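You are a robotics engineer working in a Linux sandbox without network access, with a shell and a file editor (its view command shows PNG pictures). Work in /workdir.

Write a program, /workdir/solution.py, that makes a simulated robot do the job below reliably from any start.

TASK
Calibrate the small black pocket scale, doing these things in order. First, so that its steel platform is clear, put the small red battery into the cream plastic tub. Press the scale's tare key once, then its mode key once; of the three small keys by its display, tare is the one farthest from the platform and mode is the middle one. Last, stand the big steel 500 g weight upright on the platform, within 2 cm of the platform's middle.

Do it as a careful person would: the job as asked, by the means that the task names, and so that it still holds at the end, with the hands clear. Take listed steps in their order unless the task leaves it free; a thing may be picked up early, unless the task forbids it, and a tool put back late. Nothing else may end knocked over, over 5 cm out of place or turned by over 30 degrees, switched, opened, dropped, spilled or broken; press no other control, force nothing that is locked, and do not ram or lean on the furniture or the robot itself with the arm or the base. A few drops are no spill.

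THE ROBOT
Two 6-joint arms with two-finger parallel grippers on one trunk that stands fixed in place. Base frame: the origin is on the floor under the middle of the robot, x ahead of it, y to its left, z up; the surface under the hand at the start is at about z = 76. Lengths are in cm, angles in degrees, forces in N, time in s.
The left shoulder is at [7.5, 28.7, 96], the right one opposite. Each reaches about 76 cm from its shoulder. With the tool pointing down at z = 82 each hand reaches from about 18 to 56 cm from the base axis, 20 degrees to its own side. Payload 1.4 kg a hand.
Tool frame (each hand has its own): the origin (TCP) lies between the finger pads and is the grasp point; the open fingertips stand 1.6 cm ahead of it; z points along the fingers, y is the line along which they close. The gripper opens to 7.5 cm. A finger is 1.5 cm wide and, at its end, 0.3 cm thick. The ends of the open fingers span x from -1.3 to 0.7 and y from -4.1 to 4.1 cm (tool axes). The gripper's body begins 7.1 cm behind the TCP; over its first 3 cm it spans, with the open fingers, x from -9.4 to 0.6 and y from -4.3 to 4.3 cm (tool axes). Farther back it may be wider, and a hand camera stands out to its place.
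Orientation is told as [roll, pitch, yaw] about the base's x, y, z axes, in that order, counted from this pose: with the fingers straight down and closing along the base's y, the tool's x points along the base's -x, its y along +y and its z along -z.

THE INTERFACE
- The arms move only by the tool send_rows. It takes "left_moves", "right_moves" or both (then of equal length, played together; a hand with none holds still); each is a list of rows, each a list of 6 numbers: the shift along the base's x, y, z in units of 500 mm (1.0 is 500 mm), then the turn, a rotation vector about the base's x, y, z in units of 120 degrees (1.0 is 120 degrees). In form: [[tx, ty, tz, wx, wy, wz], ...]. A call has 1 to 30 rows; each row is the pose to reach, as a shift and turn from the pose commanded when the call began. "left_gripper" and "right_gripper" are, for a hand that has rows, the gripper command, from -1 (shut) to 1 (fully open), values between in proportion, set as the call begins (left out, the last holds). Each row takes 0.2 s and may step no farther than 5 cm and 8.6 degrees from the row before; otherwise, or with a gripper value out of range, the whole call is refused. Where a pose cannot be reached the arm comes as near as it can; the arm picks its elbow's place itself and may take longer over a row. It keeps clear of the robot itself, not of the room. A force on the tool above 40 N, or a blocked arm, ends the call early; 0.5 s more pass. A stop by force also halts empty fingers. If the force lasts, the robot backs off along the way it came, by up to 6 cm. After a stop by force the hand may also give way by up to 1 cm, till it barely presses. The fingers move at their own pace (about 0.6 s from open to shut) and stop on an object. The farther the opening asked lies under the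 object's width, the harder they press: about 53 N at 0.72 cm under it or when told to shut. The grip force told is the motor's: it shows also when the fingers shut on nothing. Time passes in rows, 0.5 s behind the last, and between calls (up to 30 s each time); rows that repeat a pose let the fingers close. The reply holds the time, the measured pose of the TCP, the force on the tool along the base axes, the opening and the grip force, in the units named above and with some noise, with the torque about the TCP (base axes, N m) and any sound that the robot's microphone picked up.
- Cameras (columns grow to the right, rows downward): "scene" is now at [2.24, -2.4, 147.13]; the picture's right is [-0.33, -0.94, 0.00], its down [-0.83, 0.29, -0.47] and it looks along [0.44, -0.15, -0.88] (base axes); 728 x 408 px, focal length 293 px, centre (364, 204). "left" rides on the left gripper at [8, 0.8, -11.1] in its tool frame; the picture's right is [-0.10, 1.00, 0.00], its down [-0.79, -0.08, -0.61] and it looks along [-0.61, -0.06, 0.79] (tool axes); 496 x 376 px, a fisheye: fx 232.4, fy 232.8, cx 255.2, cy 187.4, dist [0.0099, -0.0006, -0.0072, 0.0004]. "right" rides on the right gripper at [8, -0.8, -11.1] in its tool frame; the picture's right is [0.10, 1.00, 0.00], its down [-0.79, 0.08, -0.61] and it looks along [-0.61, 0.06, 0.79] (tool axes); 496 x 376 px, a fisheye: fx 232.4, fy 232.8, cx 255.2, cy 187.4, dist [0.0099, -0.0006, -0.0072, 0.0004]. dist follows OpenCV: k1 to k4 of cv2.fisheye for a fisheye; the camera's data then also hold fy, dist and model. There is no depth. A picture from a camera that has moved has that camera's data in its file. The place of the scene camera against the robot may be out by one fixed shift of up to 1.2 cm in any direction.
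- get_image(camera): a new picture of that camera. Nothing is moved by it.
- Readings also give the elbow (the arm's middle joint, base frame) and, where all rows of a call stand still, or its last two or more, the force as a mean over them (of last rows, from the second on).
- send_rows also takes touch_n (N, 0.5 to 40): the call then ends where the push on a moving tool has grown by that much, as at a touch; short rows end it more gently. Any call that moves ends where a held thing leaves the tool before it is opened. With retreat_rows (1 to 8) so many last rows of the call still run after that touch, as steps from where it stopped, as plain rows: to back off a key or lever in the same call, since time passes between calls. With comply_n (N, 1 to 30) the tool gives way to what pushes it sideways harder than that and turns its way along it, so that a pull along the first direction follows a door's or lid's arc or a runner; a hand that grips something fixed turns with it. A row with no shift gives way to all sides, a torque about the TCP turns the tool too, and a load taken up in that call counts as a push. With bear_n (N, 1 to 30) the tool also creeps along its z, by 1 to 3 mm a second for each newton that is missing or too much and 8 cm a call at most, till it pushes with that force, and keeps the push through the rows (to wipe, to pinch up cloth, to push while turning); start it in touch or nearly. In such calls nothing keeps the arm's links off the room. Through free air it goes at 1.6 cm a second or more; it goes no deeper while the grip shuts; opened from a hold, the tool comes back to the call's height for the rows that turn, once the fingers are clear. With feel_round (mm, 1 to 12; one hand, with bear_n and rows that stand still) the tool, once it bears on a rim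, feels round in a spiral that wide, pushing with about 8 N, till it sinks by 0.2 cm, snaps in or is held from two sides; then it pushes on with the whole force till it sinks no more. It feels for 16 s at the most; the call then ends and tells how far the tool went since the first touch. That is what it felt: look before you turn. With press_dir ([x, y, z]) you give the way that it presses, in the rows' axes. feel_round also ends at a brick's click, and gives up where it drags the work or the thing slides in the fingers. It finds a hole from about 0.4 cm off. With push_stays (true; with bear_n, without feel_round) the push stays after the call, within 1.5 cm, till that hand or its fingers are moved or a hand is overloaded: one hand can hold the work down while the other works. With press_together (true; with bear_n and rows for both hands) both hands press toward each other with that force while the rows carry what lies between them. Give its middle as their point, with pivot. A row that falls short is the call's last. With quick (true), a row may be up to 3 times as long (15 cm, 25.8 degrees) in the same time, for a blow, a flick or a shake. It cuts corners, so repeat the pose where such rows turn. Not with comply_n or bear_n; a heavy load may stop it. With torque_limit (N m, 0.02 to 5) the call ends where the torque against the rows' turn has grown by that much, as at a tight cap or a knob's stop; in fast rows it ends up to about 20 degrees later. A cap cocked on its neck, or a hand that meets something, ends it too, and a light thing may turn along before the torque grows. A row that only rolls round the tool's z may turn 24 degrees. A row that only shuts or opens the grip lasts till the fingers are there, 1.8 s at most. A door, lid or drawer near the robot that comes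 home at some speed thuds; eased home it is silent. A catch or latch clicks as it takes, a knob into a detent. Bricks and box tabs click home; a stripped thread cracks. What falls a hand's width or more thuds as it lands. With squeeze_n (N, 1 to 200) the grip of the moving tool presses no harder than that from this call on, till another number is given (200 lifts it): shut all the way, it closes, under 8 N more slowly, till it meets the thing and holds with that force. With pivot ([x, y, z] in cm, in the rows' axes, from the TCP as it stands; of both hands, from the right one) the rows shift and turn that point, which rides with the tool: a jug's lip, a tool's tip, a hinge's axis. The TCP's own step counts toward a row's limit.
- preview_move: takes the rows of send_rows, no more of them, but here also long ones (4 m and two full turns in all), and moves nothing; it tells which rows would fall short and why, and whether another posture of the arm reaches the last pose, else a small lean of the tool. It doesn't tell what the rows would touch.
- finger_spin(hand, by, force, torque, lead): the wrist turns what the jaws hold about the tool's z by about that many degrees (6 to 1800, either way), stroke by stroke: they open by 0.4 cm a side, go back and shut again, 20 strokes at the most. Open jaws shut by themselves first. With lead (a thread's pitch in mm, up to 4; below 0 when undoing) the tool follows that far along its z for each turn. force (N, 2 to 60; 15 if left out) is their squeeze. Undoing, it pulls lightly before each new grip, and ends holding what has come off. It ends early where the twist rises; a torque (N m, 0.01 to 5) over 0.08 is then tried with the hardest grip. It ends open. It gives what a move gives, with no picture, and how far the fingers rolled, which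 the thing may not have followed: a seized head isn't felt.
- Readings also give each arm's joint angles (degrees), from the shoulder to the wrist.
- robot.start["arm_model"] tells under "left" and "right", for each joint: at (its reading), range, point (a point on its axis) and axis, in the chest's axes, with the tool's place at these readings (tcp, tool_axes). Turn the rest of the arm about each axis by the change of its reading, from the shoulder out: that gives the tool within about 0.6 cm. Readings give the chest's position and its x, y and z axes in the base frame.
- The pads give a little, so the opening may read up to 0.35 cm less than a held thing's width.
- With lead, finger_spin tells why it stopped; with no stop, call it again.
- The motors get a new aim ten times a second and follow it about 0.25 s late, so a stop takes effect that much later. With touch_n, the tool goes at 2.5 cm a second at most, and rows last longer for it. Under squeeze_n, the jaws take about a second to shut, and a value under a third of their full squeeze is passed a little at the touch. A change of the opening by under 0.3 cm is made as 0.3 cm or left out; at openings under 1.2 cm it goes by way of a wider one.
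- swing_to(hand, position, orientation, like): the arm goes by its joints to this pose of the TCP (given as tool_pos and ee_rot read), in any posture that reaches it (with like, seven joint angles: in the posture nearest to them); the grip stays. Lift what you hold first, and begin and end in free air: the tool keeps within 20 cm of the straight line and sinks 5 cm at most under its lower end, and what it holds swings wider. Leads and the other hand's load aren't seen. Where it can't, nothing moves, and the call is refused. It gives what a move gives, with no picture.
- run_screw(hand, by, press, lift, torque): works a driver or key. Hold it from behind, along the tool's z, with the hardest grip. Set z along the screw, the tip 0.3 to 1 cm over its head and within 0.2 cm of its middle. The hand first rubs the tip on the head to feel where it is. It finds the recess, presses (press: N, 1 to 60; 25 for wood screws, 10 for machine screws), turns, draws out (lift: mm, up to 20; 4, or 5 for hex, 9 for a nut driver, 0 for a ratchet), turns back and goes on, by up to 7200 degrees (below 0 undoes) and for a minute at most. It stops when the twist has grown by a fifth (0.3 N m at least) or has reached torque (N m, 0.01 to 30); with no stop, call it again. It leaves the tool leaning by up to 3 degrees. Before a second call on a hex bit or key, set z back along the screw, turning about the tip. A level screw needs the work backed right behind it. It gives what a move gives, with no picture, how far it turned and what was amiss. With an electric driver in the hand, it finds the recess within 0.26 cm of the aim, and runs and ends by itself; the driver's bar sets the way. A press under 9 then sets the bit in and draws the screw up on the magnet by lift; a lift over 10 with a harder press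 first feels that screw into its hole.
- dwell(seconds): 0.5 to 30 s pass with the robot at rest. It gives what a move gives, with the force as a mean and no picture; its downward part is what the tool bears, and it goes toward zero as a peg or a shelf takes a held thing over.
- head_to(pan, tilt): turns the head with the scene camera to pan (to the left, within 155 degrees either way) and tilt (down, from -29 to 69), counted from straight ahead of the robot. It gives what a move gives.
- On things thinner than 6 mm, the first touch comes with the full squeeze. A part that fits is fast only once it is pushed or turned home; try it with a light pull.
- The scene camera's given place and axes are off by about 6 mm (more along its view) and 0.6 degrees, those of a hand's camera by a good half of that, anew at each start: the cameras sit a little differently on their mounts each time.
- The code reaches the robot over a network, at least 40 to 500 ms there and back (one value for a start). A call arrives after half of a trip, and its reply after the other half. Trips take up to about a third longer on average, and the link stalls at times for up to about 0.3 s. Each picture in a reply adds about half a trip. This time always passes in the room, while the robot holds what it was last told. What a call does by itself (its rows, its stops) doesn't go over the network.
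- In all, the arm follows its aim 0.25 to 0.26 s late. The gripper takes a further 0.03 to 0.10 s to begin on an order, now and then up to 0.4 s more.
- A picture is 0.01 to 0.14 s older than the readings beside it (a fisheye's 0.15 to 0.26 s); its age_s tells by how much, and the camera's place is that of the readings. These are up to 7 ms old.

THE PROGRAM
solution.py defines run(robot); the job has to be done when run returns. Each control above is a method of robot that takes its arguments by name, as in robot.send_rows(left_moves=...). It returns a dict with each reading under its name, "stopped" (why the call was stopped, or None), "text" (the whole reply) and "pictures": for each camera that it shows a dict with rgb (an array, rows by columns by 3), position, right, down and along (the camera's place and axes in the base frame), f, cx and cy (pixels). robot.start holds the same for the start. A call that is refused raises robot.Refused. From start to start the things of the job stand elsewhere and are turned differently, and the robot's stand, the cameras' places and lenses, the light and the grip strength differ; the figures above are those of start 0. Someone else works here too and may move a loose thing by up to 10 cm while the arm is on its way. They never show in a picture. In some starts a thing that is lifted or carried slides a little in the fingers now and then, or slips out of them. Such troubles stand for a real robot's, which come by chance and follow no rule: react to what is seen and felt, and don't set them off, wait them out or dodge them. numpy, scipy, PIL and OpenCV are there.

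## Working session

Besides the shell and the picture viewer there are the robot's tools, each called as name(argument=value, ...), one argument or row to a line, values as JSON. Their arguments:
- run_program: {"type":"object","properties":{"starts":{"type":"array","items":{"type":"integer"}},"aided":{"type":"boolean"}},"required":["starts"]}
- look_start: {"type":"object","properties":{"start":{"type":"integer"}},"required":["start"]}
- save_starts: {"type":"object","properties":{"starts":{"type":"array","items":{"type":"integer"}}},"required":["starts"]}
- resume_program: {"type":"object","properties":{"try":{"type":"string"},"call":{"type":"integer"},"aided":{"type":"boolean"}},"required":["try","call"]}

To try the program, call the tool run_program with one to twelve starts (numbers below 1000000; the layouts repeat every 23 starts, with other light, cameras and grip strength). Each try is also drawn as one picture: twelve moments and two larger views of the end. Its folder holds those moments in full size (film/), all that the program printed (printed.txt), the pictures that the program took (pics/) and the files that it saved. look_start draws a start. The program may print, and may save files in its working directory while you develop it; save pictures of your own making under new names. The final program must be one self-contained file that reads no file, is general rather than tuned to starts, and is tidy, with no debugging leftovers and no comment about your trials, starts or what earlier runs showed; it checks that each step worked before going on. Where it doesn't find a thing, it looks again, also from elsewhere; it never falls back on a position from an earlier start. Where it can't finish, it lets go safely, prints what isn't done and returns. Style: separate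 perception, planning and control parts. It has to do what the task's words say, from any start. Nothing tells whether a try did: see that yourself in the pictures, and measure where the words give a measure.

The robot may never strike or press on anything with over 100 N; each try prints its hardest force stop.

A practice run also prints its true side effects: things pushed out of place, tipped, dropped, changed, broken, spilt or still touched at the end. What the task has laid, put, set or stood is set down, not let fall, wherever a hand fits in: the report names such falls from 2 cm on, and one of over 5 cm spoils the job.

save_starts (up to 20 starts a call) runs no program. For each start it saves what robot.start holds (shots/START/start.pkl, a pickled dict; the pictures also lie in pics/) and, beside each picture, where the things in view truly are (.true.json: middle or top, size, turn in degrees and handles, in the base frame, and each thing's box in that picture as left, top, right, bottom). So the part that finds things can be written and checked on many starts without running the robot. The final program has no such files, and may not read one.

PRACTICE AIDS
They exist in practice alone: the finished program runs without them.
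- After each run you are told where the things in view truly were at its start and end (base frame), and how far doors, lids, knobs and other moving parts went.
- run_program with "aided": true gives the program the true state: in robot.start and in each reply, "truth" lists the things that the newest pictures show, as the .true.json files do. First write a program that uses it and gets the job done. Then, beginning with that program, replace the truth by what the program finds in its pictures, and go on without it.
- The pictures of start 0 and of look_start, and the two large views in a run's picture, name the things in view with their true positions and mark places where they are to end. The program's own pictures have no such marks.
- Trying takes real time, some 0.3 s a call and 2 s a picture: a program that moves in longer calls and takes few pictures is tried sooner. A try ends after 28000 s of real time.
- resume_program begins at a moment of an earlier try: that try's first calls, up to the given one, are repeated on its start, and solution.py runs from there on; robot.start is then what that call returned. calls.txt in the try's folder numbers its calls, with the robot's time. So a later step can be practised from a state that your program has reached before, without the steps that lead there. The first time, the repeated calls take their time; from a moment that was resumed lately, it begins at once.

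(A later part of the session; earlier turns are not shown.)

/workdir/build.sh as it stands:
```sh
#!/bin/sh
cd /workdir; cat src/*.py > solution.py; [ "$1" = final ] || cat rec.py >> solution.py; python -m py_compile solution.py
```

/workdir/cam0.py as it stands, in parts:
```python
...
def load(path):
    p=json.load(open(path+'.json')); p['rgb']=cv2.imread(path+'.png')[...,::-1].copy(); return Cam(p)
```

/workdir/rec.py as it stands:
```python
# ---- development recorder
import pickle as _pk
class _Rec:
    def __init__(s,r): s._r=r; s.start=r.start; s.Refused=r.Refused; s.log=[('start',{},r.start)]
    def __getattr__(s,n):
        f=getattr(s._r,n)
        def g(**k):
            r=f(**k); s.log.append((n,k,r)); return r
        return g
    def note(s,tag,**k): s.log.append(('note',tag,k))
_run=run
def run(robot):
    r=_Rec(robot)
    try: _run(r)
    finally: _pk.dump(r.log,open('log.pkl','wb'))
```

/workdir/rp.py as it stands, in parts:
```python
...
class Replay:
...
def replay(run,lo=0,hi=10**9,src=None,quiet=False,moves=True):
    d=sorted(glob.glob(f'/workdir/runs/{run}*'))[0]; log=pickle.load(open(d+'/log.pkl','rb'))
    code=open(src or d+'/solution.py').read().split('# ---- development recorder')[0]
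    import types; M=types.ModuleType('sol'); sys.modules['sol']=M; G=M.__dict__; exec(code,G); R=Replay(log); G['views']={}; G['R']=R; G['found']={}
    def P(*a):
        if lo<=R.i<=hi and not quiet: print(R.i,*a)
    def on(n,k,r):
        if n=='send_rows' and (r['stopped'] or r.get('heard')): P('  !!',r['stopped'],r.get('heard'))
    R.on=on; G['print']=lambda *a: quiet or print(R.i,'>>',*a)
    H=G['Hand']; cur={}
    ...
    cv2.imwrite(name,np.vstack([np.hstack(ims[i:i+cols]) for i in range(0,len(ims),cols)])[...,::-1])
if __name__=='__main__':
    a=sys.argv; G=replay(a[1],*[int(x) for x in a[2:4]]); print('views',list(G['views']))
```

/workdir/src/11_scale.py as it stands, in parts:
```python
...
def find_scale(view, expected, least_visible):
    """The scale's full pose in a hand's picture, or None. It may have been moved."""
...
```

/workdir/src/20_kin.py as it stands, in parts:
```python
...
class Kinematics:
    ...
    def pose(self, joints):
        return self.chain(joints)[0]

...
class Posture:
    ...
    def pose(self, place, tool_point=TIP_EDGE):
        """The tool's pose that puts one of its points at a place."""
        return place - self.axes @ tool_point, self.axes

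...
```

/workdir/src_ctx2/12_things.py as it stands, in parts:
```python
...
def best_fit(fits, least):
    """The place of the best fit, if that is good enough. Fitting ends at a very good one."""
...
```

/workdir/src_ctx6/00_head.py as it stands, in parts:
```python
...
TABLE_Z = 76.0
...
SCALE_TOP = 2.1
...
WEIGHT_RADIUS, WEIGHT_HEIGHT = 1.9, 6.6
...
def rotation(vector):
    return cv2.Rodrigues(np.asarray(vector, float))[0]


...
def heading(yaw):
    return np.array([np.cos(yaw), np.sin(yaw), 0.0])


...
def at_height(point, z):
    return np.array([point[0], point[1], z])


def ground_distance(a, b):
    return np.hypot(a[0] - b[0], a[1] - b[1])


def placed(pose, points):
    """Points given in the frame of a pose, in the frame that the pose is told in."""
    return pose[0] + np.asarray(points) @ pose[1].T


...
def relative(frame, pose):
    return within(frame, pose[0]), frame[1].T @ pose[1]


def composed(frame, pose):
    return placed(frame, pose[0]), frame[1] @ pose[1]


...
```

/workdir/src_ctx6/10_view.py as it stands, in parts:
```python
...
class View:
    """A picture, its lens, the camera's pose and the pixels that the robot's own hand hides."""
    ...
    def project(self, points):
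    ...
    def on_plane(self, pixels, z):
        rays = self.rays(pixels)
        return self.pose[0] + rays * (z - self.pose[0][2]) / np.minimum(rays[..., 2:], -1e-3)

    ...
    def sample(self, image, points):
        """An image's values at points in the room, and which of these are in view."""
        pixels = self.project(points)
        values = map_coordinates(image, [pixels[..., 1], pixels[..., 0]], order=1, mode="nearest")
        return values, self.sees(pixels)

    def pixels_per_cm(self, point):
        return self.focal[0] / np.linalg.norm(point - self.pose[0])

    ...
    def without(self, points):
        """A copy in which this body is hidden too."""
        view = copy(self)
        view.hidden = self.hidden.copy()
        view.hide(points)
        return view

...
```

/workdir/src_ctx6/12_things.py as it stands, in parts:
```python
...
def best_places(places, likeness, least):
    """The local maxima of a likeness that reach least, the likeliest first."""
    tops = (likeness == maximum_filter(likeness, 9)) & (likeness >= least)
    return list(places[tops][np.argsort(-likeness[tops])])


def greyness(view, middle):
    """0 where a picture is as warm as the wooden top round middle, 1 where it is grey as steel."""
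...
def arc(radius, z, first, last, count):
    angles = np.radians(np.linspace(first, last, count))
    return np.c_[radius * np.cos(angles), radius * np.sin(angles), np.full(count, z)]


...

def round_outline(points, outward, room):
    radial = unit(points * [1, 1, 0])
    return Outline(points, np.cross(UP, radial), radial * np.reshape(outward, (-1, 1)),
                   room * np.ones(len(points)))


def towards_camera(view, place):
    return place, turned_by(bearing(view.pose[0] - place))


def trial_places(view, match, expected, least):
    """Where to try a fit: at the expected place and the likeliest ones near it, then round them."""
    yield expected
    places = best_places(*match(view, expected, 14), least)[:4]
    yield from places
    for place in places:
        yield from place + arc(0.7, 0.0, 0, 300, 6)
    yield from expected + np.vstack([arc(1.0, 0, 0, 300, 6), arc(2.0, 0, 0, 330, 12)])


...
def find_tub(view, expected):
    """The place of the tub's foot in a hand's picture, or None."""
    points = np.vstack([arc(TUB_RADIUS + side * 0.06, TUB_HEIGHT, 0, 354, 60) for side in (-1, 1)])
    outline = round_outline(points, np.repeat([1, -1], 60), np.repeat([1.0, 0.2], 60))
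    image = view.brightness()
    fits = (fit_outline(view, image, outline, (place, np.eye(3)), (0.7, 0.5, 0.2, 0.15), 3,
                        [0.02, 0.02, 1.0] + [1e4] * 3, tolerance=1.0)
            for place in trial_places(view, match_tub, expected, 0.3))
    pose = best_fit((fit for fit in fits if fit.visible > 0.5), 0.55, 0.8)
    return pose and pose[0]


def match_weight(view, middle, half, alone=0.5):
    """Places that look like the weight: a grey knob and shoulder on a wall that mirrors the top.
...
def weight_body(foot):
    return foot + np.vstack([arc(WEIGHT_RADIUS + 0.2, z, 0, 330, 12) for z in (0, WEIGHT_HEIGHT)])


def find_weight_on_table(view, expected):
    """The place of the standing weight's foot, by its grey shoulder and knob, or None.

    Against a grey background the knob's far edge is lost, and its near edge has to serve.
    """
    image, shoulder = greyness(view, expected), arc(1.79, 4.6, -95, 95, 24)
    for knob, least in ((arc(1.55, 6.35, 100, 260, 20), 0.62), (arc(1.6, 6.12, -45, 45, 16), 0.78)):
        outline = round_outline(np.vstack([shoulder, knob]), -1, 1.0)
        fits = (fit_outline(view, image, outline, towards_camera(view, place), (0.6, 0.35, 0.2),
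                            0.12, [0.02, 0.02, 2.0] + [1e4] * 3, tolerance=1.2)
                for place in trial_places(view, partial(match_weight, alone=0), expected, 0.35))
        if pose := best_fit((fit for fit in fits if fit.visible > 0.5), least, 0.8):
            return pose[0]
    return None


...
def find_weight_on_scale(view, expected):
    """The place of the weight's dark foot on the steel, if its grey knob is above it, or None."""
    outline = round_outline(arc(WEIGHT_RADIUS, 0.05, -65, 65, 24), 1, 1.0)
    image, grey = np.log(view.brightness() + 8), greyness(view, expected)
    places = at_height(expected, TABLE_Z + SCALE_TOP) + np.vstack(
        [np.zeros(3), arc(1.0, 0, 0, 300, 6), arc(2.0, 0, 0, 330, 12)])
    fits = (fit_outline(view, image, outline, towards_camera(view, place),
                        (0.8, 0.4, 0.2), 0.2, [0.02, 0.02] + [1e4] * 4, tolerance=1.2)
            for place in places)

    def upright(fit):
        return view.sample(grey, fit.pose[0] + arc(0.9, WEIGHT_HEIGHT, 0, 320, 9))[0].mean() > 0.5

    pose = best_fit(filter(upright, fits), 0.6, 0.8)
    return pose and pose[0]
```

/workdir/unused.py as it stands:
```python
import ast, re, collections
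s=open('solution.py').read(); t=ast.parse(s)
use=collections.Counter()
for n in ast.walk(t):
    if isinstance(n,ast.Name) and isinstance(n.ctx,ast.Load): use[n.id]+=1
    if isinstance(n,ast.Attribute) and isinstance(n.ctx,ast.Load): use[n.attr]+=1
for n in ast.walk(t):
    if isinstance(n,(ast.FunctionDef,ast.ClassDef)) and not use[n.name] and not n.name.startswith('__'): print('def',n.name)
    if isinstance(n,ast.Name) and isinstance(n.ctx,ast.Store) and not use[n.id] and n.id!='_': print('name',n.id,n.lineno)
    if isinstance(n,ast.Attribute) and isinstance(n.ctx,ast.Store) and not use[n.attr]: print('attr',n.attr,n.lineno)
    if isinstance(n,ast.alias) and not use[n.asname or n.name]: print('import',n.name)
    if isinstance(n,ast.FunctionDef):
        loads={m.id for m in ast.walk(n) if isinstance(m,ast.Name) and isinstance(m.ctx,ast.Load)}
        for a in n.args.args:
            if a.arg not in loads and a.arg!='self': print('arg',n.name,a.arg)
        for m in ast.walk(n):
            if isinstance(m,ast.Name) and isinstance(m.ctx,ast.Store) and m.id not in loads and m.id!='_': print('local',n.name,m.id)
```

View /workdir/v/a.png

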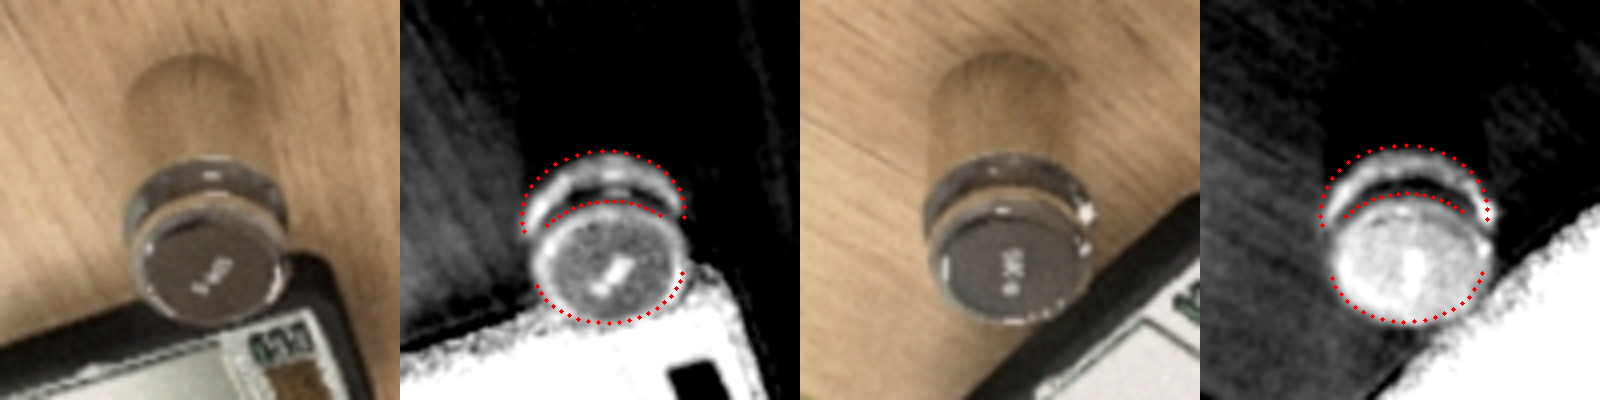

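```bash
cd /workdir && cp solution.py final_v1.py && cp -r src src_ctx7 && ./build.sh
```

```text
(no output)
```

run_program(
  starts=[20311],
)

```text
start 20311: the program ran to its end; ended at 174 s after 108 calls; force stops 0; side effects: none; picture: runs/042_start20311/film.png
truly, at the start (base frame, cm): battery middle [47.0, 1.7, 78.6], turned 131.0 degrees; spent battery tub middle [46.9, 19.2, 79.0], turned 87.0 degrees; calibration weight middle [44.2, -9.1, 79.3], turned 40.0 degrees; pocket scale platform top [49.9, 0.0, 78.1], turned -90.0 degrees; pocket scale middle [48.5, 0.0, 77.1], turned -90.0 degrees; weighing dish middle [60.5, 27.5, 77.1], turned -90.0 degrees
truly, at the end (base frame, cm): battery middle [46.4, 19.0, 76.9], turned 165.0 degrees; spent battery tub middle [46.9, 19.2, 79.0], turned 87.0 degrees; tare key middle [43.6, -2.0, 77.9], slid to -0.0 (shut 0.0, open 0.1); mode key middle [44.3, -2.0, 77.9], slid to -0.0 (shut 0.0, open 0.1); calibration weight middle [49.7, 0.1, 81.4], turned 10.0 degrees; pocket scale platform top [49.9, 0.0, 78.1], turned -90.0 degrees; tester slider middle [59.4, -33.7, 77.7], slid to 0.0 (shut 0.0, open 2.0); weighing dish middle [60.5, 27.5, 77.1], turned -90.0 degrees; power key middle [44.9, -2.0, 77.9], slid to -0.0 (shut 0.0, open 0.1); battery tester middle [61.6, -37.0, 77.0], turned -90.0 degrees; wash bowl middle [45.0, -65.5, 78.8], turned -90.0 degrees; pocket scale middle [48.5, 0.0, 77.1], turned -90.0 degrees
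truly, parts that move: tester slider slides from 0 (shut) to 20 (open) mm: 0 at the start, 0 to 0 on the way, 0 at the end; left work table drawer slides from 0 (shut) to 661 (open) mm: 0 at the start, 0 to 0 on the way, 0 at the end; tare key slides from 0 (shut) to 1 (open) mm: -0 at the start, -0 to -0 on the way, -0 at the end; mode key slides from 0 (shut) to 1 (open) mm: -0 at the start, -0 to -0 on the way, -0 at the end; power key slides from 0 (shut) to 1 (open) mm: -0 at the start, -0 to -0 on the way, -0 at the end; right work table drawer slides from 0 (shut) to 661 (open) mm: 0 at the start, 0 to 0 on the way, 0 at the end; case hook turns from 0 (shut) to 70 (open) degrees: 0 at the start, 0 to 0 on the way, 0 at the end; tester needle turns from -44 (shut) to 46 (open) degrees: -44 at the start, -44 to -44 on the way, -44 at the end
The job is done.
```

```bash
cd /workdir && cp final_v1.py solution.py; python rp.py 042_start20311 2>&1 | grep -n -E "weight|>>|scale None" | cut -c1-160 | head -20
```

```text
81:75    weight_on_table (n33 s0.75 v1.00) [42.7  -9.16 75.88] rel [ -1.32   1.95 -11.74]
83:78    weight_on_table (n47 s0.73 v1.00) [42.72 -9.07 75.83] rel [ -1.25   2.03 -11.76]
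85:80    weight_on_table (n1 s0.86 v1.00) [42.41 -9.01 75.8 ] rel [  0.1    0.34 -10.21]
87:82    weight_on_table (n1 s0.84 v1.00) [42.59 -8.94 75.82] rel [ 0.74  0.46 -7.04]
118:107    weight_on_scale (n1 s0.96 v1.00) [47.85  0.46 78.1 ] rel [  2.72  -0.33 -10.57]
120:108 >> The job is done.
```

```bash
cd /workdir && cat > t83.py <<'E'
from rp import *
import os,multiprocessing as mp
def one(d):
    try: G=replay(os.path.basename(d),quiet=True,moves=False)
    except Exception as e: return []
    out=[]
    for name in ('weight_on_table','tub'):
        for (i,n),p in [x for x in G['found'].items() if x[0][1]==name and x[1] is not None][:2]:
            v=G['views'][i]; out.append((os.path.basename(d),i,n,p,dict(v.__dict__)))
    return out
if __name__=='__main__':
    ds=[d for d in sorted(sum((glob.glob(f'runs/{p}_*') for p in ('021','022','030','038','042')),[])) if os.path.exists(d+'/log.pkl')]
    with mp.Pool(2) as P: R=sum(P.map(one,ds,1),[])
    pickle.dump(R,open('wviews.pkl','wb')); print(len(ds),len(R))
E
time OMP_NUM_THREADS=1 python t83.py | tail -3
```

```text
41 164
real	6m25.238s
user	12m26.560s
sys	0m5.524s
```

```bash
cd /workdir && cat > t84.py <<'E'
import pickle,sys,numpy as np,importlib,multiprocessing as mp,time,collections
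S=importlib.import_module(sys.argv[1])
R=[r for r in pickle.load(open('wviews.pkl','rb')) if r[2]==sys.argv[2]]
def view(d):
    v=S.View.__new__(S.View); v.__dict__.update(d); return v
def one(k):
    run,i,n,p,d=R[k]; v=view(d); rng=np.random.default_rng(k); out=[]
    for r in (2.5,3.5,4.5,9):
        for a in rng.uniform(0,6.3)+np.array([0,3.14]):
            t=time.process_time(); e=S.at_height(p+r*S.heading(a),76); f=getattr(S,'find_'+n)(v,e)
            out.append((r,'none' if f is None else 'ok' if np.linalg.norm(f-p)<.7 else 'WRONG',time.process_time()-t,run,i))
    return out
if __name__=='__main__':
    with mp.Pool(2) as P: O=sum(P.map(one,range(len(R)),1),[])
    for r in (2.5,3.5,4.5,9): print(r,dict(collections.Counter(o[1] for o in O if o[0]==r)),'t mean %.2f max %.2f'%(np.mean([o[2] for o in O if o[0]==r]),max(o[2] for o in O if o[0]==r)))
    print(dict(collections.Counter((o[3],o[4],o[1]) for o in O if o[1]!='ok')))
E
export OMP_NUM_THREADS=1; time python t84.py final_v1 weight_on_table;  time python t84.py final_v1 tub
```

```text
2.5 {'ok': 164} t mean 0.26 max 2.21
3.5 {'ok': 164} t mean 0.25 max 2.93
4.5 {'ok': 163, 'none': 1} t mean 0.24 max 1.75
9 {'ok': 164} t mean 0.22 max 1.44
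{('042_start20311', 78, 'none'): 1}
2.5 {'ok': 164} t mean 1.04 max 7.09
3.5 {'ok': 164} t mean 1.02 max 6.52
4.5 {'ok': 164} t mean 1.02 max 6.35
9 {'ok': 164} t mean 0.98 max 6.15
{}
real	1m23.660s
user	2m37.870s
sys	0m3.124s

real	5m54.756s
user	11m3.518s
sys	0m3.277s
```

```bash
cd /workdir && cat > t85.py <<'E'
import pickle,sys,numpy as np,importlib
S=importlib.import_module(sys.argv[1])
R=[r for r in pickle.load(open('wviews.pkl','rb')) if r[2]=='weight_on_table']
def view(d):
    v=S.View.__new__(S.View); v.__dict__.update(d); return v
rows=[]
for run,i,n,p,d in R:
    v=view(d); pl,lk=S.match_weight(v,S.at_height(p+[2,1,0],76),14,alone=0)
    tops=S.best_places(pl,lk,0.1); ds=[S.ground_distance(t,p) for t in tops]; k=int(np.argmin(ds))
    near=np.linalg.norm((pl-p)[...,:2],axis=-1)<.6
    rows.append((round(float(lk[near].max()),2),run,i,'rank',k,'dist',round(ds[k],1),'of',int(sum(lk[np.all(pl==t,-1)][0]>.35 for t in tops))))
for r in sorted(rows)[:10]: print(r)
print(np.percentile([r[0] for r in rows],[10,50]),max(r[4] for r in rows),max(r[6] for r in rows))
E
python t85.py final_v1
```

```text
(0.53, '042_start20311', 78, 'rank', 0, 'dist', np.float64(0.0), 'of', 2)
(0.54, '030_start71', 71, 'rank', 0, 'dist', np.float64(1.0), 'of', 2)
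(0.54, '042_start20311', 75, 'rank', 0, 'dist', np.float64(0.0), 'of', 3)
(0.59, '030_start71', 74, 'rank', 0, 'dist', np.float64(1.0), 'of', 2)
(0.59, '038_start80', 101, 'rank', 0, 'dist', np.float64(0.7), 'of', 2)
(0.6, '038_start80', 122, 'rank', 1, 'dist', np.float64(0.5), 'of', 3)
(0.62, '038_start84', 79, 'rank', 0, 'dist', np.float64(0.5), 'of', 4)
(0.63, '038_start84', 87, 'rank', 0, 'dist', np.float64(0.5), 'of', 1)
(0.64, '030_start69', 138, 'rank', 0, 'dist', np.float64(1.1), 'of', 2)
(0.68, '030_start74', 92, 'rank', 0, 'dist', np.float64(0.7), 'of', 2)
[0.644 0.855] 1 1.1
```

```bash
cd /workdir && cat > t86.py <<'E'
import sys,glob,json,cv2,numpy as np,importlib
S=importlib.import_module(sys.argv[1])
np.set_printoptions(precision=2,suppress=True)
d='runs/041_start20311/pics/'
def V(f):
    pic=json.load(open(f[:-4]+'.json')); pic['rgb']=cv2.imread(f)[...,::-1]; return S.View(pic)
v=V(d+'089_right.png'); true=(np.array([48.5,0,76.]),np.eye(3)); w=np.array([44.2,-9.1,76.])
s=S.find_scale(v.without(S.weight_body(w)),true,.3)
good=S.composed(true,S.relative(s,v.pose)); rng=np.random.default_rng(0)
for k in range(14):
    R=S.rotation(rng.normal(0,.02,3)); off=np.array([-1.5,0,0])+rng.normal(0,.4,3)
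    v.pose=(w+off+R@(good[0]-w),R@good[1]); p=w+off; exp=np.array([46.,-9,76])
    pl,lk=S.match_weight(v,exp,14,alone=0); tops=S.best_places(pl,lk,.2)[:4]
    f=S.find_weight_on_table(v,exp)
    print(off,None if f is None else f-p,[(round(float(S.ground_distance(t,p)),1),round(float(lk[np.all(pl==t,-1)][0]),2)) for t in tops])
E
python t86.py final_v1
```

```text
[-1.46 -0.21  0.14] None [(5.3, 0.55), (14.3, 0.47), (7.8, 0.47), (18.1, 0.41)]
[-2.01 -0.25  0.02] None [(5.4, 0.58), (8.0, 0.46), (13.9, 0.46), (17.3, 0.39)]
[-1.79 -0.22 -0.13] None [(5.3, 0.56), (3.0, 0.48), (13.8, 0.48), (18.7, 0.42)]
[-0.95 -0.27  0.14] [ 0.11  0.2  -0.13] [(5.4, 0.59), (5.6, 0.5), (7.9, 0.49), (14.4, 0.47)]
[-1.87 -0.18  0.09] None [(5.3, 0.55), (3.0, 0.51), (8.8, 0.47), (13.8, 0.46)]
[-1.28  0.09  0.14] None [(5.5, 0.57), (7.9, 0.5), (3.2, 0.49), (14.0, 0.48)]
[-0.9  -0.5   0.61] [ 0.01  0.42 -0.27] [(6.1, 0.55), (13.6, 0.46), (8.4, 0.44), (18.2, 0.39)]
[-1.63  0.58  0.78] None [(4.3, 0.5), (8.5, 0.44), (18.8, 0.39), (13.5, 0.39)]
[-1.98 -0.    0.26] None [(5.6, 0.53), (3.4, 0.51), (8.1, 0.46), (14.1, 0.45)]
[-1.22 -0.47 -0.26] None [(5.1, 0.58), (14.6, 0.49), (17.1, 0.42), (7.1, 0.39)]
[-1.7   0.13 -0.1 ] None [(5.0, 0.58), (14.0, 0.48), (7.4, 0.42), (19.0, 0.41)]
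[-2.38  0.02  0.27] None [(5.6, 0.55), (3.3, 0.53), (14.1, 0.45), (9.0, 0.44)]
[-2.03 -0.26  0.37] None [(5.9, 0.54), (13.9, 0.45), (9.0, 0.43), (19.5, 0.41)]
[-1.75 -0.15 -0.44] None [(4.8, 0.63), (5.0, 0.58), (7.3, 0.48), (13.8, 0.48)]
```

```bash
cd /workdir && python - <<'E'
p='src/12_things.py'; s=open(p).read()
def sub(a,b):
    global s
    assert s.count(a)==1,a; s=s.replace(a,b)
sub('''def round_outline(points''','''def rings(spread):
    """Shifts that lie about 1 cm apart and out to this many cm, the shortest first."""
    return np.vstack([np.zeros(3)] + [arc(radius, 0.0, 0, 360 - 60 / radius, 6 * radius)
                                      for radius in range(1, spread + 1)])


def round_outline(points''')
sub('def trial_places(view, match, expected, least):','def trial_places(view, match, expected, least, spread):')
sub('expected + np.vstack([arc(1.0, 0, 0, 300, 6), arc(2.0, 0, 0, 330, 12)])','expected + rings(spread)[1:]')
sub('match_tub, expected, 0.3))','match_tub, expected, 0.3, 2))')
sub('alone=0), expected, 0.35))','alone=0), expected, 0.35, 4))')
sub('''    places = at_height(expected, TABLE_Z + SCALE_TOP) + np.vstack(
        [np.zeros(3), arc(1.0, 0, 0, 300, 6), arc(2.0, 0, 0, 330, 12)])
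''','''    places = at_height(expected, TABLE_Z + SCALE_TOP) + rings(2)
''')
open(p,'w').write(s)
E
cat src/*.py > cand.py; diff final_v1.py cand.py; export OMP_NUM_THREADS=1
cat > t87.py <<'E'
"""false finds of the weight round things that are not the weight"""
import sys,glob,json,cv2,numpy as np,importlib,pickle
S=importlib.import_module(sys.argv[1])
def V(f):
    pic=json.load(open(f[:-4]+'.json')); pic['rgb']=cv2.imread(f)[...,::-1]; return S.View(pic)
rng=np.random.default_rng(1); bad=[]; n=0
for f in ('040_start108/pics/090_left','041_start20311/pics/099_left','041_start20311/pics/111_left'):
    v=V('runs/'+f+'.png')
    for px in ((255,92),(258,150),(370,120),(335,180),(150,150)):
        for k in range(3):
            e=S.at_height(v.on_plane(np.array(px,float),79)+rng.normal(0,1.2,3),76); r=S.find_weight_on_table(v,e); n+=1
            if r is not None: bad.append((f,px,r.round(1)))
for run,i,name,p,d in [r for r in pickle.load(open('wviews.pkl','rb')) if r[2]=='tub'][::2]:
    v=S.View.__new__(S.View); v.__dict__.update(d); r=S.find_weight_on_table(v,p+S.heading(i)*2); n+=1
    if r is not None: bad.append((run,i,(r-p).round(1)))
print(sys.argv[1],n,bad)
E
(python t87.py final_v1 & python t87.py cand; wait); python t86.py cand | cut -c1-45; python t84.py cand weight_on_table
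```

```text
463a464,469
> def rings(spread):
>     """Shifts that lie about 1 cm apart and out to this many cm, the shortest first."""
>     return np.vstack([np.zeros(3)] + [arc(radius, 0.0, 0, 360 - 60 / radius, 6 * radius)
>                                       for radius in range(1, spread + 1)])
> 
> 
474c480
< def trial_places(view, match, expected, least):
---
> def trial_places(view, match, expected, least, spread):
481c487
<     yield from expected + np.vstack([arc(1.0, 0, 0, 300, 6), arc(2.0, 0, 0, 330, 12)])
---
>     yield from expected + rings(spread)[1:]
508c514
<             for place in trial_places(view, match_tub, expected, 0.3))
---
>             for place in trial_places(view, match_tub, expected, 0.3, 2))
546c552
<                 for place in trial_places(view, partial(match_weight, alone=0), expected, 0.35))
---
>                 for place in trial_places(view, partial(match_weight, alone=0), expected, 0.35, 4))
626,627c632
<     places = at_height(expected, TABLE_Z + SCALE_TOP) + np.vstack(
<         [np.zeros(3), arc(1.0, 0, 0, 300, 6), arc(2.0, 0, 0, 330, 12)])
---
>     places = at_height(expected, TABLE_Z + SCALE_TOP) + rings(2)
final_v1 86 [('040_start108/pics/090_left', (255, 92), array([62.7, 32.3, 76. ])), ('040_start108/pics/090_left', (255, 92), array([62.7, 32.3, 76. ])), ('040_start108/pics/090_left', (255, 92), array([62.7, 32.2, 76. ])), ('040_start108/pics/090_left', (258, 150), array([62.7, 32.2, 76. ])), ('040_start108/pics/090_left', (258, 150), array([62.7, 32.2, 76.1])), ('040_start108/pics/090_left', (258, 150), array([62.7, 32.2, 76. ])), ('040_start108/pics/090_left', (370, 120), array([62.6, 32.3, 76. ])), ('040_start108/pics/090_left', (370, 120), array([62.7, 32.2, 76. ])), ('040_start108/pics/090_left', (335, 180), array([62.7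, 32.3, 76. ])), ('040_start108/pics/090_left', (335, 180), array([62.7, 32.3, 76. ])), ('041_start20311/pics/099_left', (335, 180), array([91.7, 48.6, 76.1])), ('041_start20311/pics/099_left', (335, 180), array([91.6, 48.6, 76.2])), ('041_start20311/pics/099_left', (335, 180), array([91.6, 48.6, 76.2])), ('041_start20311/pics/111_left', (258, 150), array([80.3, 15.9, 75.7])), ('041_start20311/pics/111_left', (258, 150), array([80.2, 15.9, 75.7])), ('041_start20311/pics/111_left', (258, 150), array([80.2, 15.9, 75.7])), ('041_start20311/pics/111_left', (150, 150), array([80.2, 15.9, 75.8])), ('041_start20311/pics/111_left', (150, 150), array([80.3, 16. , 75.7])), ('022_start52', 26, array([12.8,  5.8, -0.4])), ('022_start58', 27, array([5.7, 5.5, 0.2])), ('022_start60', 25, array([16.8, 10.7, -0.3])), ('022_start61', 25, array([13.6,  8. , -0.1])), ('022_start62', 27, array([11.9, 10.5, -0.4])), ('030_start65', 25, array([14.3,  9. , -0.5])), ('030_start71', 22, array([ 8.6,  7.9, -0.1])), ('030_start73', 24, array([15.8, -5. , -0.5])), ('030_start75', 26, array([12.7,  5. , -0.2])), ('038_start76', 27, array([ 4.6, -8.6,  0.6])), ('038_start81', 24, array([6. , 6.7, 0.2])), ('038_start82', 24, array([8.3, 6.6, 0.1])), ('038_start84', 27, array([14. ,  8.1, -0.1])), ('038_start88', 23, array([14.1,  9.2, -0.4])), ('042_start20311', 26, array([ 9.2,  6.9, -0. ]))]
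cand 86 [('040_start108/pics/090_left', (255, 92), array([62.7, 32.3, 76. ])), ('040_start108/pics/090_left', (255, 92), array([62.7, 32.3, 76. ])), ('040_start108/pics/090_left', (255, 92), array([62.7, 32.2, 76. ])), ('040_start108/pics/090_left', (258, 150), array([62.7, 32.2, 76. ])), ('040_start108/pics/090_left', (258, 150), array([62.7, 32.2, 76.1])), ('040_start108/pics/090_left', (258, 150), array([62.7, 32.2, 76. ])), ('040_start108/pics/090_left', (370, 120), array([62.6, 32.3, 76. ])), ('040_start108/pics/090_left', (370, 120), array([62.7, 32.2, 76. ])), ('040_start108/pics/090_left', (335, 180), array([62.7, 32.3, 76. ])), ('040_start108/pics/090_left', (335, 180), array([62.7, 32.3, 76. ])), ('041_start20311/pics/099_left', (335, 180), array([91.7, 48.6, 76.1])), ('041_start20311/pics/099_left', (335, 180), array([91.6, 48.6, 76.2])), ('041_start20311/pics/099_left', (335, 180), array([91.6, 48.6, 76.2])), ('041_start20311/pics/111_left', (258, 150), array([80.3, 15.9, 75.7])), ('041_start20311/pics/111_left', (258, 150), array([80.2, 15.9, 75.7])), ('041_start20311/pics/111_left', (258, 150), array([80.2, 15.9, 75.7])), ('041_start20311/pics/111_left', (150, 150), array([80.2, 15.9, 75.8])), ('041_start20311/pics/111_left', (150, 150), array([80.3, 16. , 75.7])), ('022_start52', 26, array([12.8,  5.8, -0.4])), ('022_start58', 27, array([5.7, 5.5, 0.2])), ('022_start60', 25, array([16.8, 10.7, -0.3])), ('022_start61', 25, array([13.6,  8. , -0.1])), ('022_start62', 27, array([11.9, 10.5, -0.4])), ('030_start65', 25, array([14.3,  9. , -0.5])), ('030_start71', 22, array([ 8.6,  7.9, -0.1])), ('030_start73', 24, array([15.8, -5. , -0.5])), ('030_start75', 26, array([12.7,  5. , -0.2])), ('038_start76', 27, array([ 4.6, -8.6,  0.6])), ('038_start81', 24, array([6.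 , 6.7, 0.2])), ('038_start82', 24, array([8.3, 6.6, 0.1])), ('038_start84', 27, array([14. ,  8.1, -0.1])), ('038_start88', 23, array([14.1,  9.2, -0.4])), ('042_start20311', 26, array([ 9.2,  6.9, -0. ]))]
[-1.46 -0.21  0.14] [-0.02  0.19 -0.07] [(5.3
[-2.01 -0.25  0.02] [ 0.09  0.04 -0.06] [(5.4
[-1.79 -0.22 -0.13] [-0.04  0.38  0.03] [(5.3
[-0.95 -0.27  0.14] [ 0.1   0.17 -0.09] [(5.4
[-1.87 -0.18  0.09] [ 0.01  0.11 -0.09] [(5.3
[-1.28  0.09  0.14] [-0.03  0.28 -0.05] [(5.5
[-0.9  -0.5   0.61] [ 0.03  0.47 -0.33] [(6.1
[-1.63  0.58  0.78] [ 0.15  0.36 -0.43] [(4.3
[-1.98 -0.    0.26] [ 0.16  0.1  -0.19] [(5.6
[-1.22 -0.47 -0.26] [0.01 0.24 0.06] [(5.1, 0
[-1.7   0.13 -0.1 ] [-0.16  0.27 -0.16] [(5.0
[-2.38  0.02  0.27] [ 0.14  0.09 -0.17] [(5.6
[-2.03 -0.26  0.37] [-0.05  0.2  -0.2 ] [(5.9
[-1.75 -0.15 -0.44] [0.17 0.04 0.11] [(4.8, 0
2.5 {'ok': 164} t mean 0.31 max 3.23
3.5 {'ok': 164} t mean 0.29 max 3.20
4.5 {'ok': 164} t mean 0.29 max 2.37
9 {'ok': 164} t mean 0.25 max 2.33
{}
```

```bash
cd /workdir && cat > t88.py <<'E'
import sys,glob,json,cv2,numpy as np,pickle,multiprocessing as mp
import cand as S
def V(f):
    pic=json.load(open(f[:-4]+'.json')); pic['rgb']=cv2.imread(f)[...,::-1]; return S.View(pic)
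def view(d):
    v=S.View.__new__(S.View); v.__dict__.update(d); return v
R=pickle.load(open('wviews.pkl','rb'))
jobs=[(V('runs/'+f+'.png').__dict__,px) for f in ('040_start108/pics/090_left','041_start20311/pics/099_left','041_start20311/pics/111_left') for px in ((255,92),(258,150),(335,180))]
jobs=[(d,S.at_height(view(d).on_plane(np.array(px,float),79),76)) for d,px in jobs]
jobs+=[(d,p+np.array([7,5,0.])) for run,i,name,p,d in R if name=='tub']
def one(k):
    d,e=jobs[k]; r=S.find_weight_on_table(view(d),e); return None if r is None else (d,r)
if __name__=='__main__':
    with mp.Pool(2) as P: F=[x for x in P.map(one,range(len(jobs)),1) if x]
    pickle.dump(F,open('wfalse.pkl','wb')); print(len(jobs),len(F))
    ims=[]
    for d,r in F[:40]:
        v=view(d); c=v.project(r+[0,0,4]); k=60/(5*v.pixels_per_cm(r+[0,0,4]))
        M=np.array([[k,0,60-c[0]*k],[0,k,60-c[1]*k]]); im=cv2.warpAffine(v.rgb,M,(120,120),flags=cv2.INTER_CUBIC)
        for p in v.project(S.placed(S.towards_camera(v,r),np.vstack([S.arc(1.79,4.6,-95,95,8),S.arc(1.55,6.35,100,260,6)]))): cv2.circle(im,tuple(((p-c)*k+60).astype(int)),1,(255,0,0),-1)
        ims.append(im)
    while len(ims)%10: ims.append(ims[0]*0)
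    cv2.imwrite('v/a.png',np.vstack([np.hstack(ims[i:i+10]) for i in range(0,len(ims),10)])[...,::-1])
E
OMP_NUM_THREADS=1 python t88.py
```

```text
91 47
```

View /workdir/v/a.png

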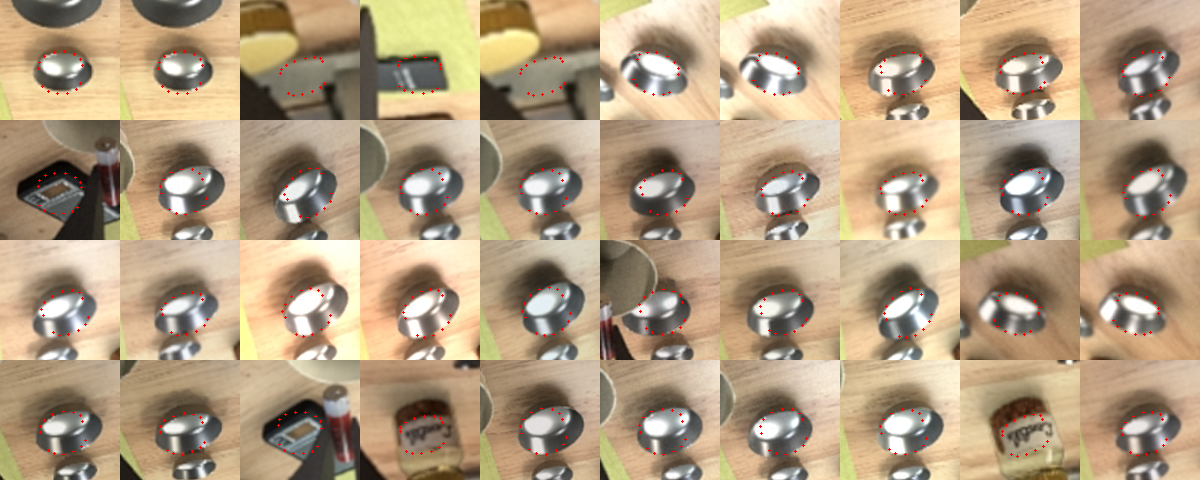

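```bash
cd /workdir && sed -e "s/for name in ('weight_on_table','tub'):/for name in ('weight_on_table',):/; s/\]\[:2\]:/]:/; s/wviews.pkl/wall.pkl/; s/('021','022','030','038','042')/('021','022','026','030','038','042')/" t83.py > t89.py && OMP_NUM_THREADS=1 python t89.py | tail -1
```

```text
Still running in the background as job /tmp/bash_jobs.1000/e9d92c5bb9e3 (pid 11198).
```

```bash
cd /workdir && cat > t90.py <<'E'
import numpy as np,pickle,cand as S
np.set_printoptions(precision=2,suppress=True,linewidth=200)
def view(d):
    v=S.View.__new__(S.View); v.__dict__.update(d); return v
T=[(d,p,run,i) for run,i,n,p,d in pickle.load(open('wall.pkl','rb'))]; F=[(d,p,'',0) for d,p in pickle.load(open('wfalse.pkl','rb'))]
zs=np.arange(4.4,6.7,.15)
def prof(d,p):
    v=view(d); g=S.greyness(v,p); pose=S.towards_camera(v,p)
    return np.array([v.sample(g,S.placed(pose,S.arc(1.6,z,-35,35,9)))[0].mean() for z in zs])
for name,X in (('true',T),('false',F)):
    P=np.array([prof(d,p) for d,p,*_ in X]); print(name,len(X)); print(zs); print(np.percentile(P,[0,50,100],axis=0))
    m=P[:,(zs>5.3)&(zs<6.25)].min(1); print('min',np.percentile(m,[0,5,10,25,50,90,99,100]))
    if name=='true': print([(X[k][2],X[k][3],round(m[k],2)) for k in np.argsort(-m)[:6]])
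E
python t90.py
```

```text
Traceback (most recent call last):
  File "/workdir/t90.py", line 5, in <module>
    T=[(d,p,run,i) for run,i,n,p,d in pickle.load(open('wall.pkl','rb'))]; F=[(d,p,'',0) for d,p in pickle.load(open('wfalse.pkl','rb'))]
                                                  ~~~~^^^^^^^^^^^^^^^^^
FileNotFoundError: [Errno 2] No such file or directory: 'wall.pkl'
```

```bash
cd /workdir; ps aux --sort=-%cpu | head -5 | cut -c1-150; cat /tmp/bash_jobs.1000/e9d92c5bb9e3/std*; free -m; ls -d runs/026*
```

```text
USER       PID %CPU %MEM    VSZ   RSS TTY      STAT START   TIME COMMAND
root         1  0.5  0.3  66968 14376 ?        S<Ll 13:04   3:36 /process_api --firecracker-init --addr 0.0.0.0:2024 --max-ws-buffer-size 32768 --bloc
               total        used        free      shared  buff/cache   available
Mem:            3984        1406        2598          13         207        2578
Swap:              0           0           0
runs/026_start12
runs/026_start18
runs/026_start4
runs/026_start59
```

```bash
cd /workdir; kill -- -$(cat /tmp/bash_jobs.1000/e9d92c5bb9e3/pid); sleep 1; sed -i "s/'026',//" t89.py && OMP_NUM_THREADS=1 timeout 560 python t89.py | tail -1; python t90.py
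```

```text
41 195
true 195
[4.4  4.55 4.7  4.85 5.   5.15 5.3  5.45 5.6  5.75 5.9  6.05 6.2  6.35 6.5  6.65]
[[0.09 0.19 0.29 0.22 0.13 0.05 0.01 0.   0.   0.   0.   0.05 0.21 0.36 0.49 0.5 ]
 [0.43 0.64 0.75 0.74 0.63 0.52 0.4  0.31 0.22 0.17 0.2  0.34 0.6  0.81 0.88 0.91]
 [0.8  0.95 0.99 0.99 0.98 0.95 0.88 0.95 0.89 0.72 0.75 0.92 1.   1.   1.   1.  ]]
min [0.   0.01 0.03 0.09 0.14 0.42 0.65 0.72]
[('022_start58', 78, np.float64(0.72)), ('022_start58', 76, np.float64(0.71)), ('022_start61', 138, np.float64(0.64)), ('021_start10', 94, np.float64(0.63)), ('022_start61', 203, np.float64(0.6)), ('021_start10', 99, np.float64(0.6))]
false 47
[4.4  4.55 4.7  4.85 5.   5.15 5.3  5.45 5.6  5.75 5.9  6.05 6.2  6.35 6.5  6.65]
[[0.   0.05 0.21 0.32 0.38 0.37 0.3  0.28 0.33 0.28 0.27 0.34 0.32 0.32 0.37 0.39]
 [0.2  0.47 0.77 0.89 0.94 0.96 0.95 0.95 0.95 0.95 0.94 0.94 0.91 0.92 0.92 0.92]
 [0.86 0.9  0.95 1.   1.   1.   1.   1.   1.   1.   1.   1.   1.   1.   1.   1.  ]]
min [0.27 0.35 0.57 0.85 0.91 0.99 1.   1.  ]
```

```bash
cd /workdir; cat >> t90.py <<'E'
print('---')
for name,X in (('true',T),('false',F)):
    c=[]
    for d,p,*_ in X:
        v=view(d); g=S.greyness(v,p); pose=S.towards_camera(v,p)
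        band=min(v.sample(g,S.placed(pose,S.arc(1.6,z,-35,35,9)))[0].mean() for z in (5.5,5.7,5.9))
        top=v.sample(g,S.placed(pose,S.arc(0.9,6.6,0,320,9)))[0].mean()
        c.append((top-band,band))
    c=np.array(c); print(name,np.sort(c[:,0])[:12] if name=='true' else np.sort(c[:,0])[::-1][:14])
    if name=='true': print([(X[k][2],X[k][3],c[k].round(2).tolist()) for k in np.argsort(c[:,0])[:6]])
E
python t90.py | sed -n '/^---/,$p'
```

```text
---
true [0.01 0.21 0.23 0.23 0.23 0.29 0.32 0.36 0.36 0.4  0.41 0.42]
[('021_start10', 94, [0.01, 0.63]), ('022_start61', 134, [0.21, 0.44]), ('022_start58', 78, [0.23, 0.73]), ('022_start61', 104, [0.23, 0.43]), ('022_start58', 76, [0.23, 0.72]), ('030_start74', 94, [0.29, 0.02])]
false [ 0.73  0.57  0.12 -0.01 -0.04 -0.06 -0.06 -0.06 -0.09 -0.09 -0.09 -0.1  -0.1  -0.11]
```

```bash
cd /workdir && python - <<'E'
p='src/12_things.py'; s=open(p).read()
def sub(a,b):
    global s
    assert s.count(a)==1,a; s=s.replace(a,b)
sub('''def find_weight_on_table(view, expected):''','''def has_neck(view, grey, pose):
    """The weight's neck mirrors the table under its grey knob, whereas a steel dish is grey all over."""
    def mean(points):
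        return view.sample(grey, placed(pose, points))[0].mean()

    neck = min(mean(arc(1.6, z, -35, 35, 9)) for z in (5.5, 5.7, 5.9))
    return neck < max(mean(arc(0.9, WEIGHT_HEIGHT, 0, 320, 9)), 0.75)


def find_weight_on_table(view, expected):''')
sub('''        if pose := best_fit((fit for fit in fits if fit.visible > 0.5), least, 0.8):
            return pose[0]
''','''        fits = (fit for fit in fits if fit.visible > 0.5 and has_neck(view, image, fit.pose))
        if pose := best_fit(fits, least, 0.8):
            return pose[0]
''')
open(p,'w').write(s)
E
cat src/*.py > cand.py; export OMP_NUM_THREADS=1; cp wfalse.pkl wfalse_old.pkl
cat > t91.py <<'E'
import numpy as np,pickle,cand as S,final_v1 as O,multiprocessing as mp
def view(d):
    v=S.View.__new__(S.View); v.__dict__.update(d); return v
T=pickle.load(open('wall.pkl','rb'))
def one(k):
    run,i,n,p,d=T[k]; e=S.at_height(p+np.random.default_rng(k).normal(0,1,3),76)
    a,b=S.find_weight_on_table(view(d),e),O.find_weight_on_table(view(d),e)
    return run,i,None if a is None else round(float(np.linalg.norm(a-p)),2),None if b is None else round(float(np.linalg.norm(b-p)),2)
if __name__=='__main__':
    with mp.Pool(2) as P: R=P.map(one,range(len(T)),1)
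    print(len(R),[r for r in R if r[2] is None or r[2]>.5])
E
python t91.py; python t86.py cand | grep -c None; python t88.py
```

```text
195 []
0
91 9
```

View /workdir/v/a.png

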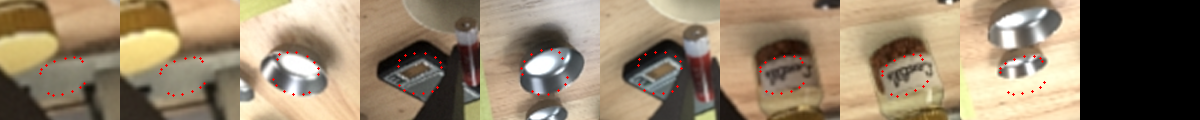

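```bash
cd /workdir && ./build.sh final && cmp solution.py cand.py && awk 'length>110' solution.py | wc -l && python unused.py 2>&1 | tail -3
```

```text
0
def run
```

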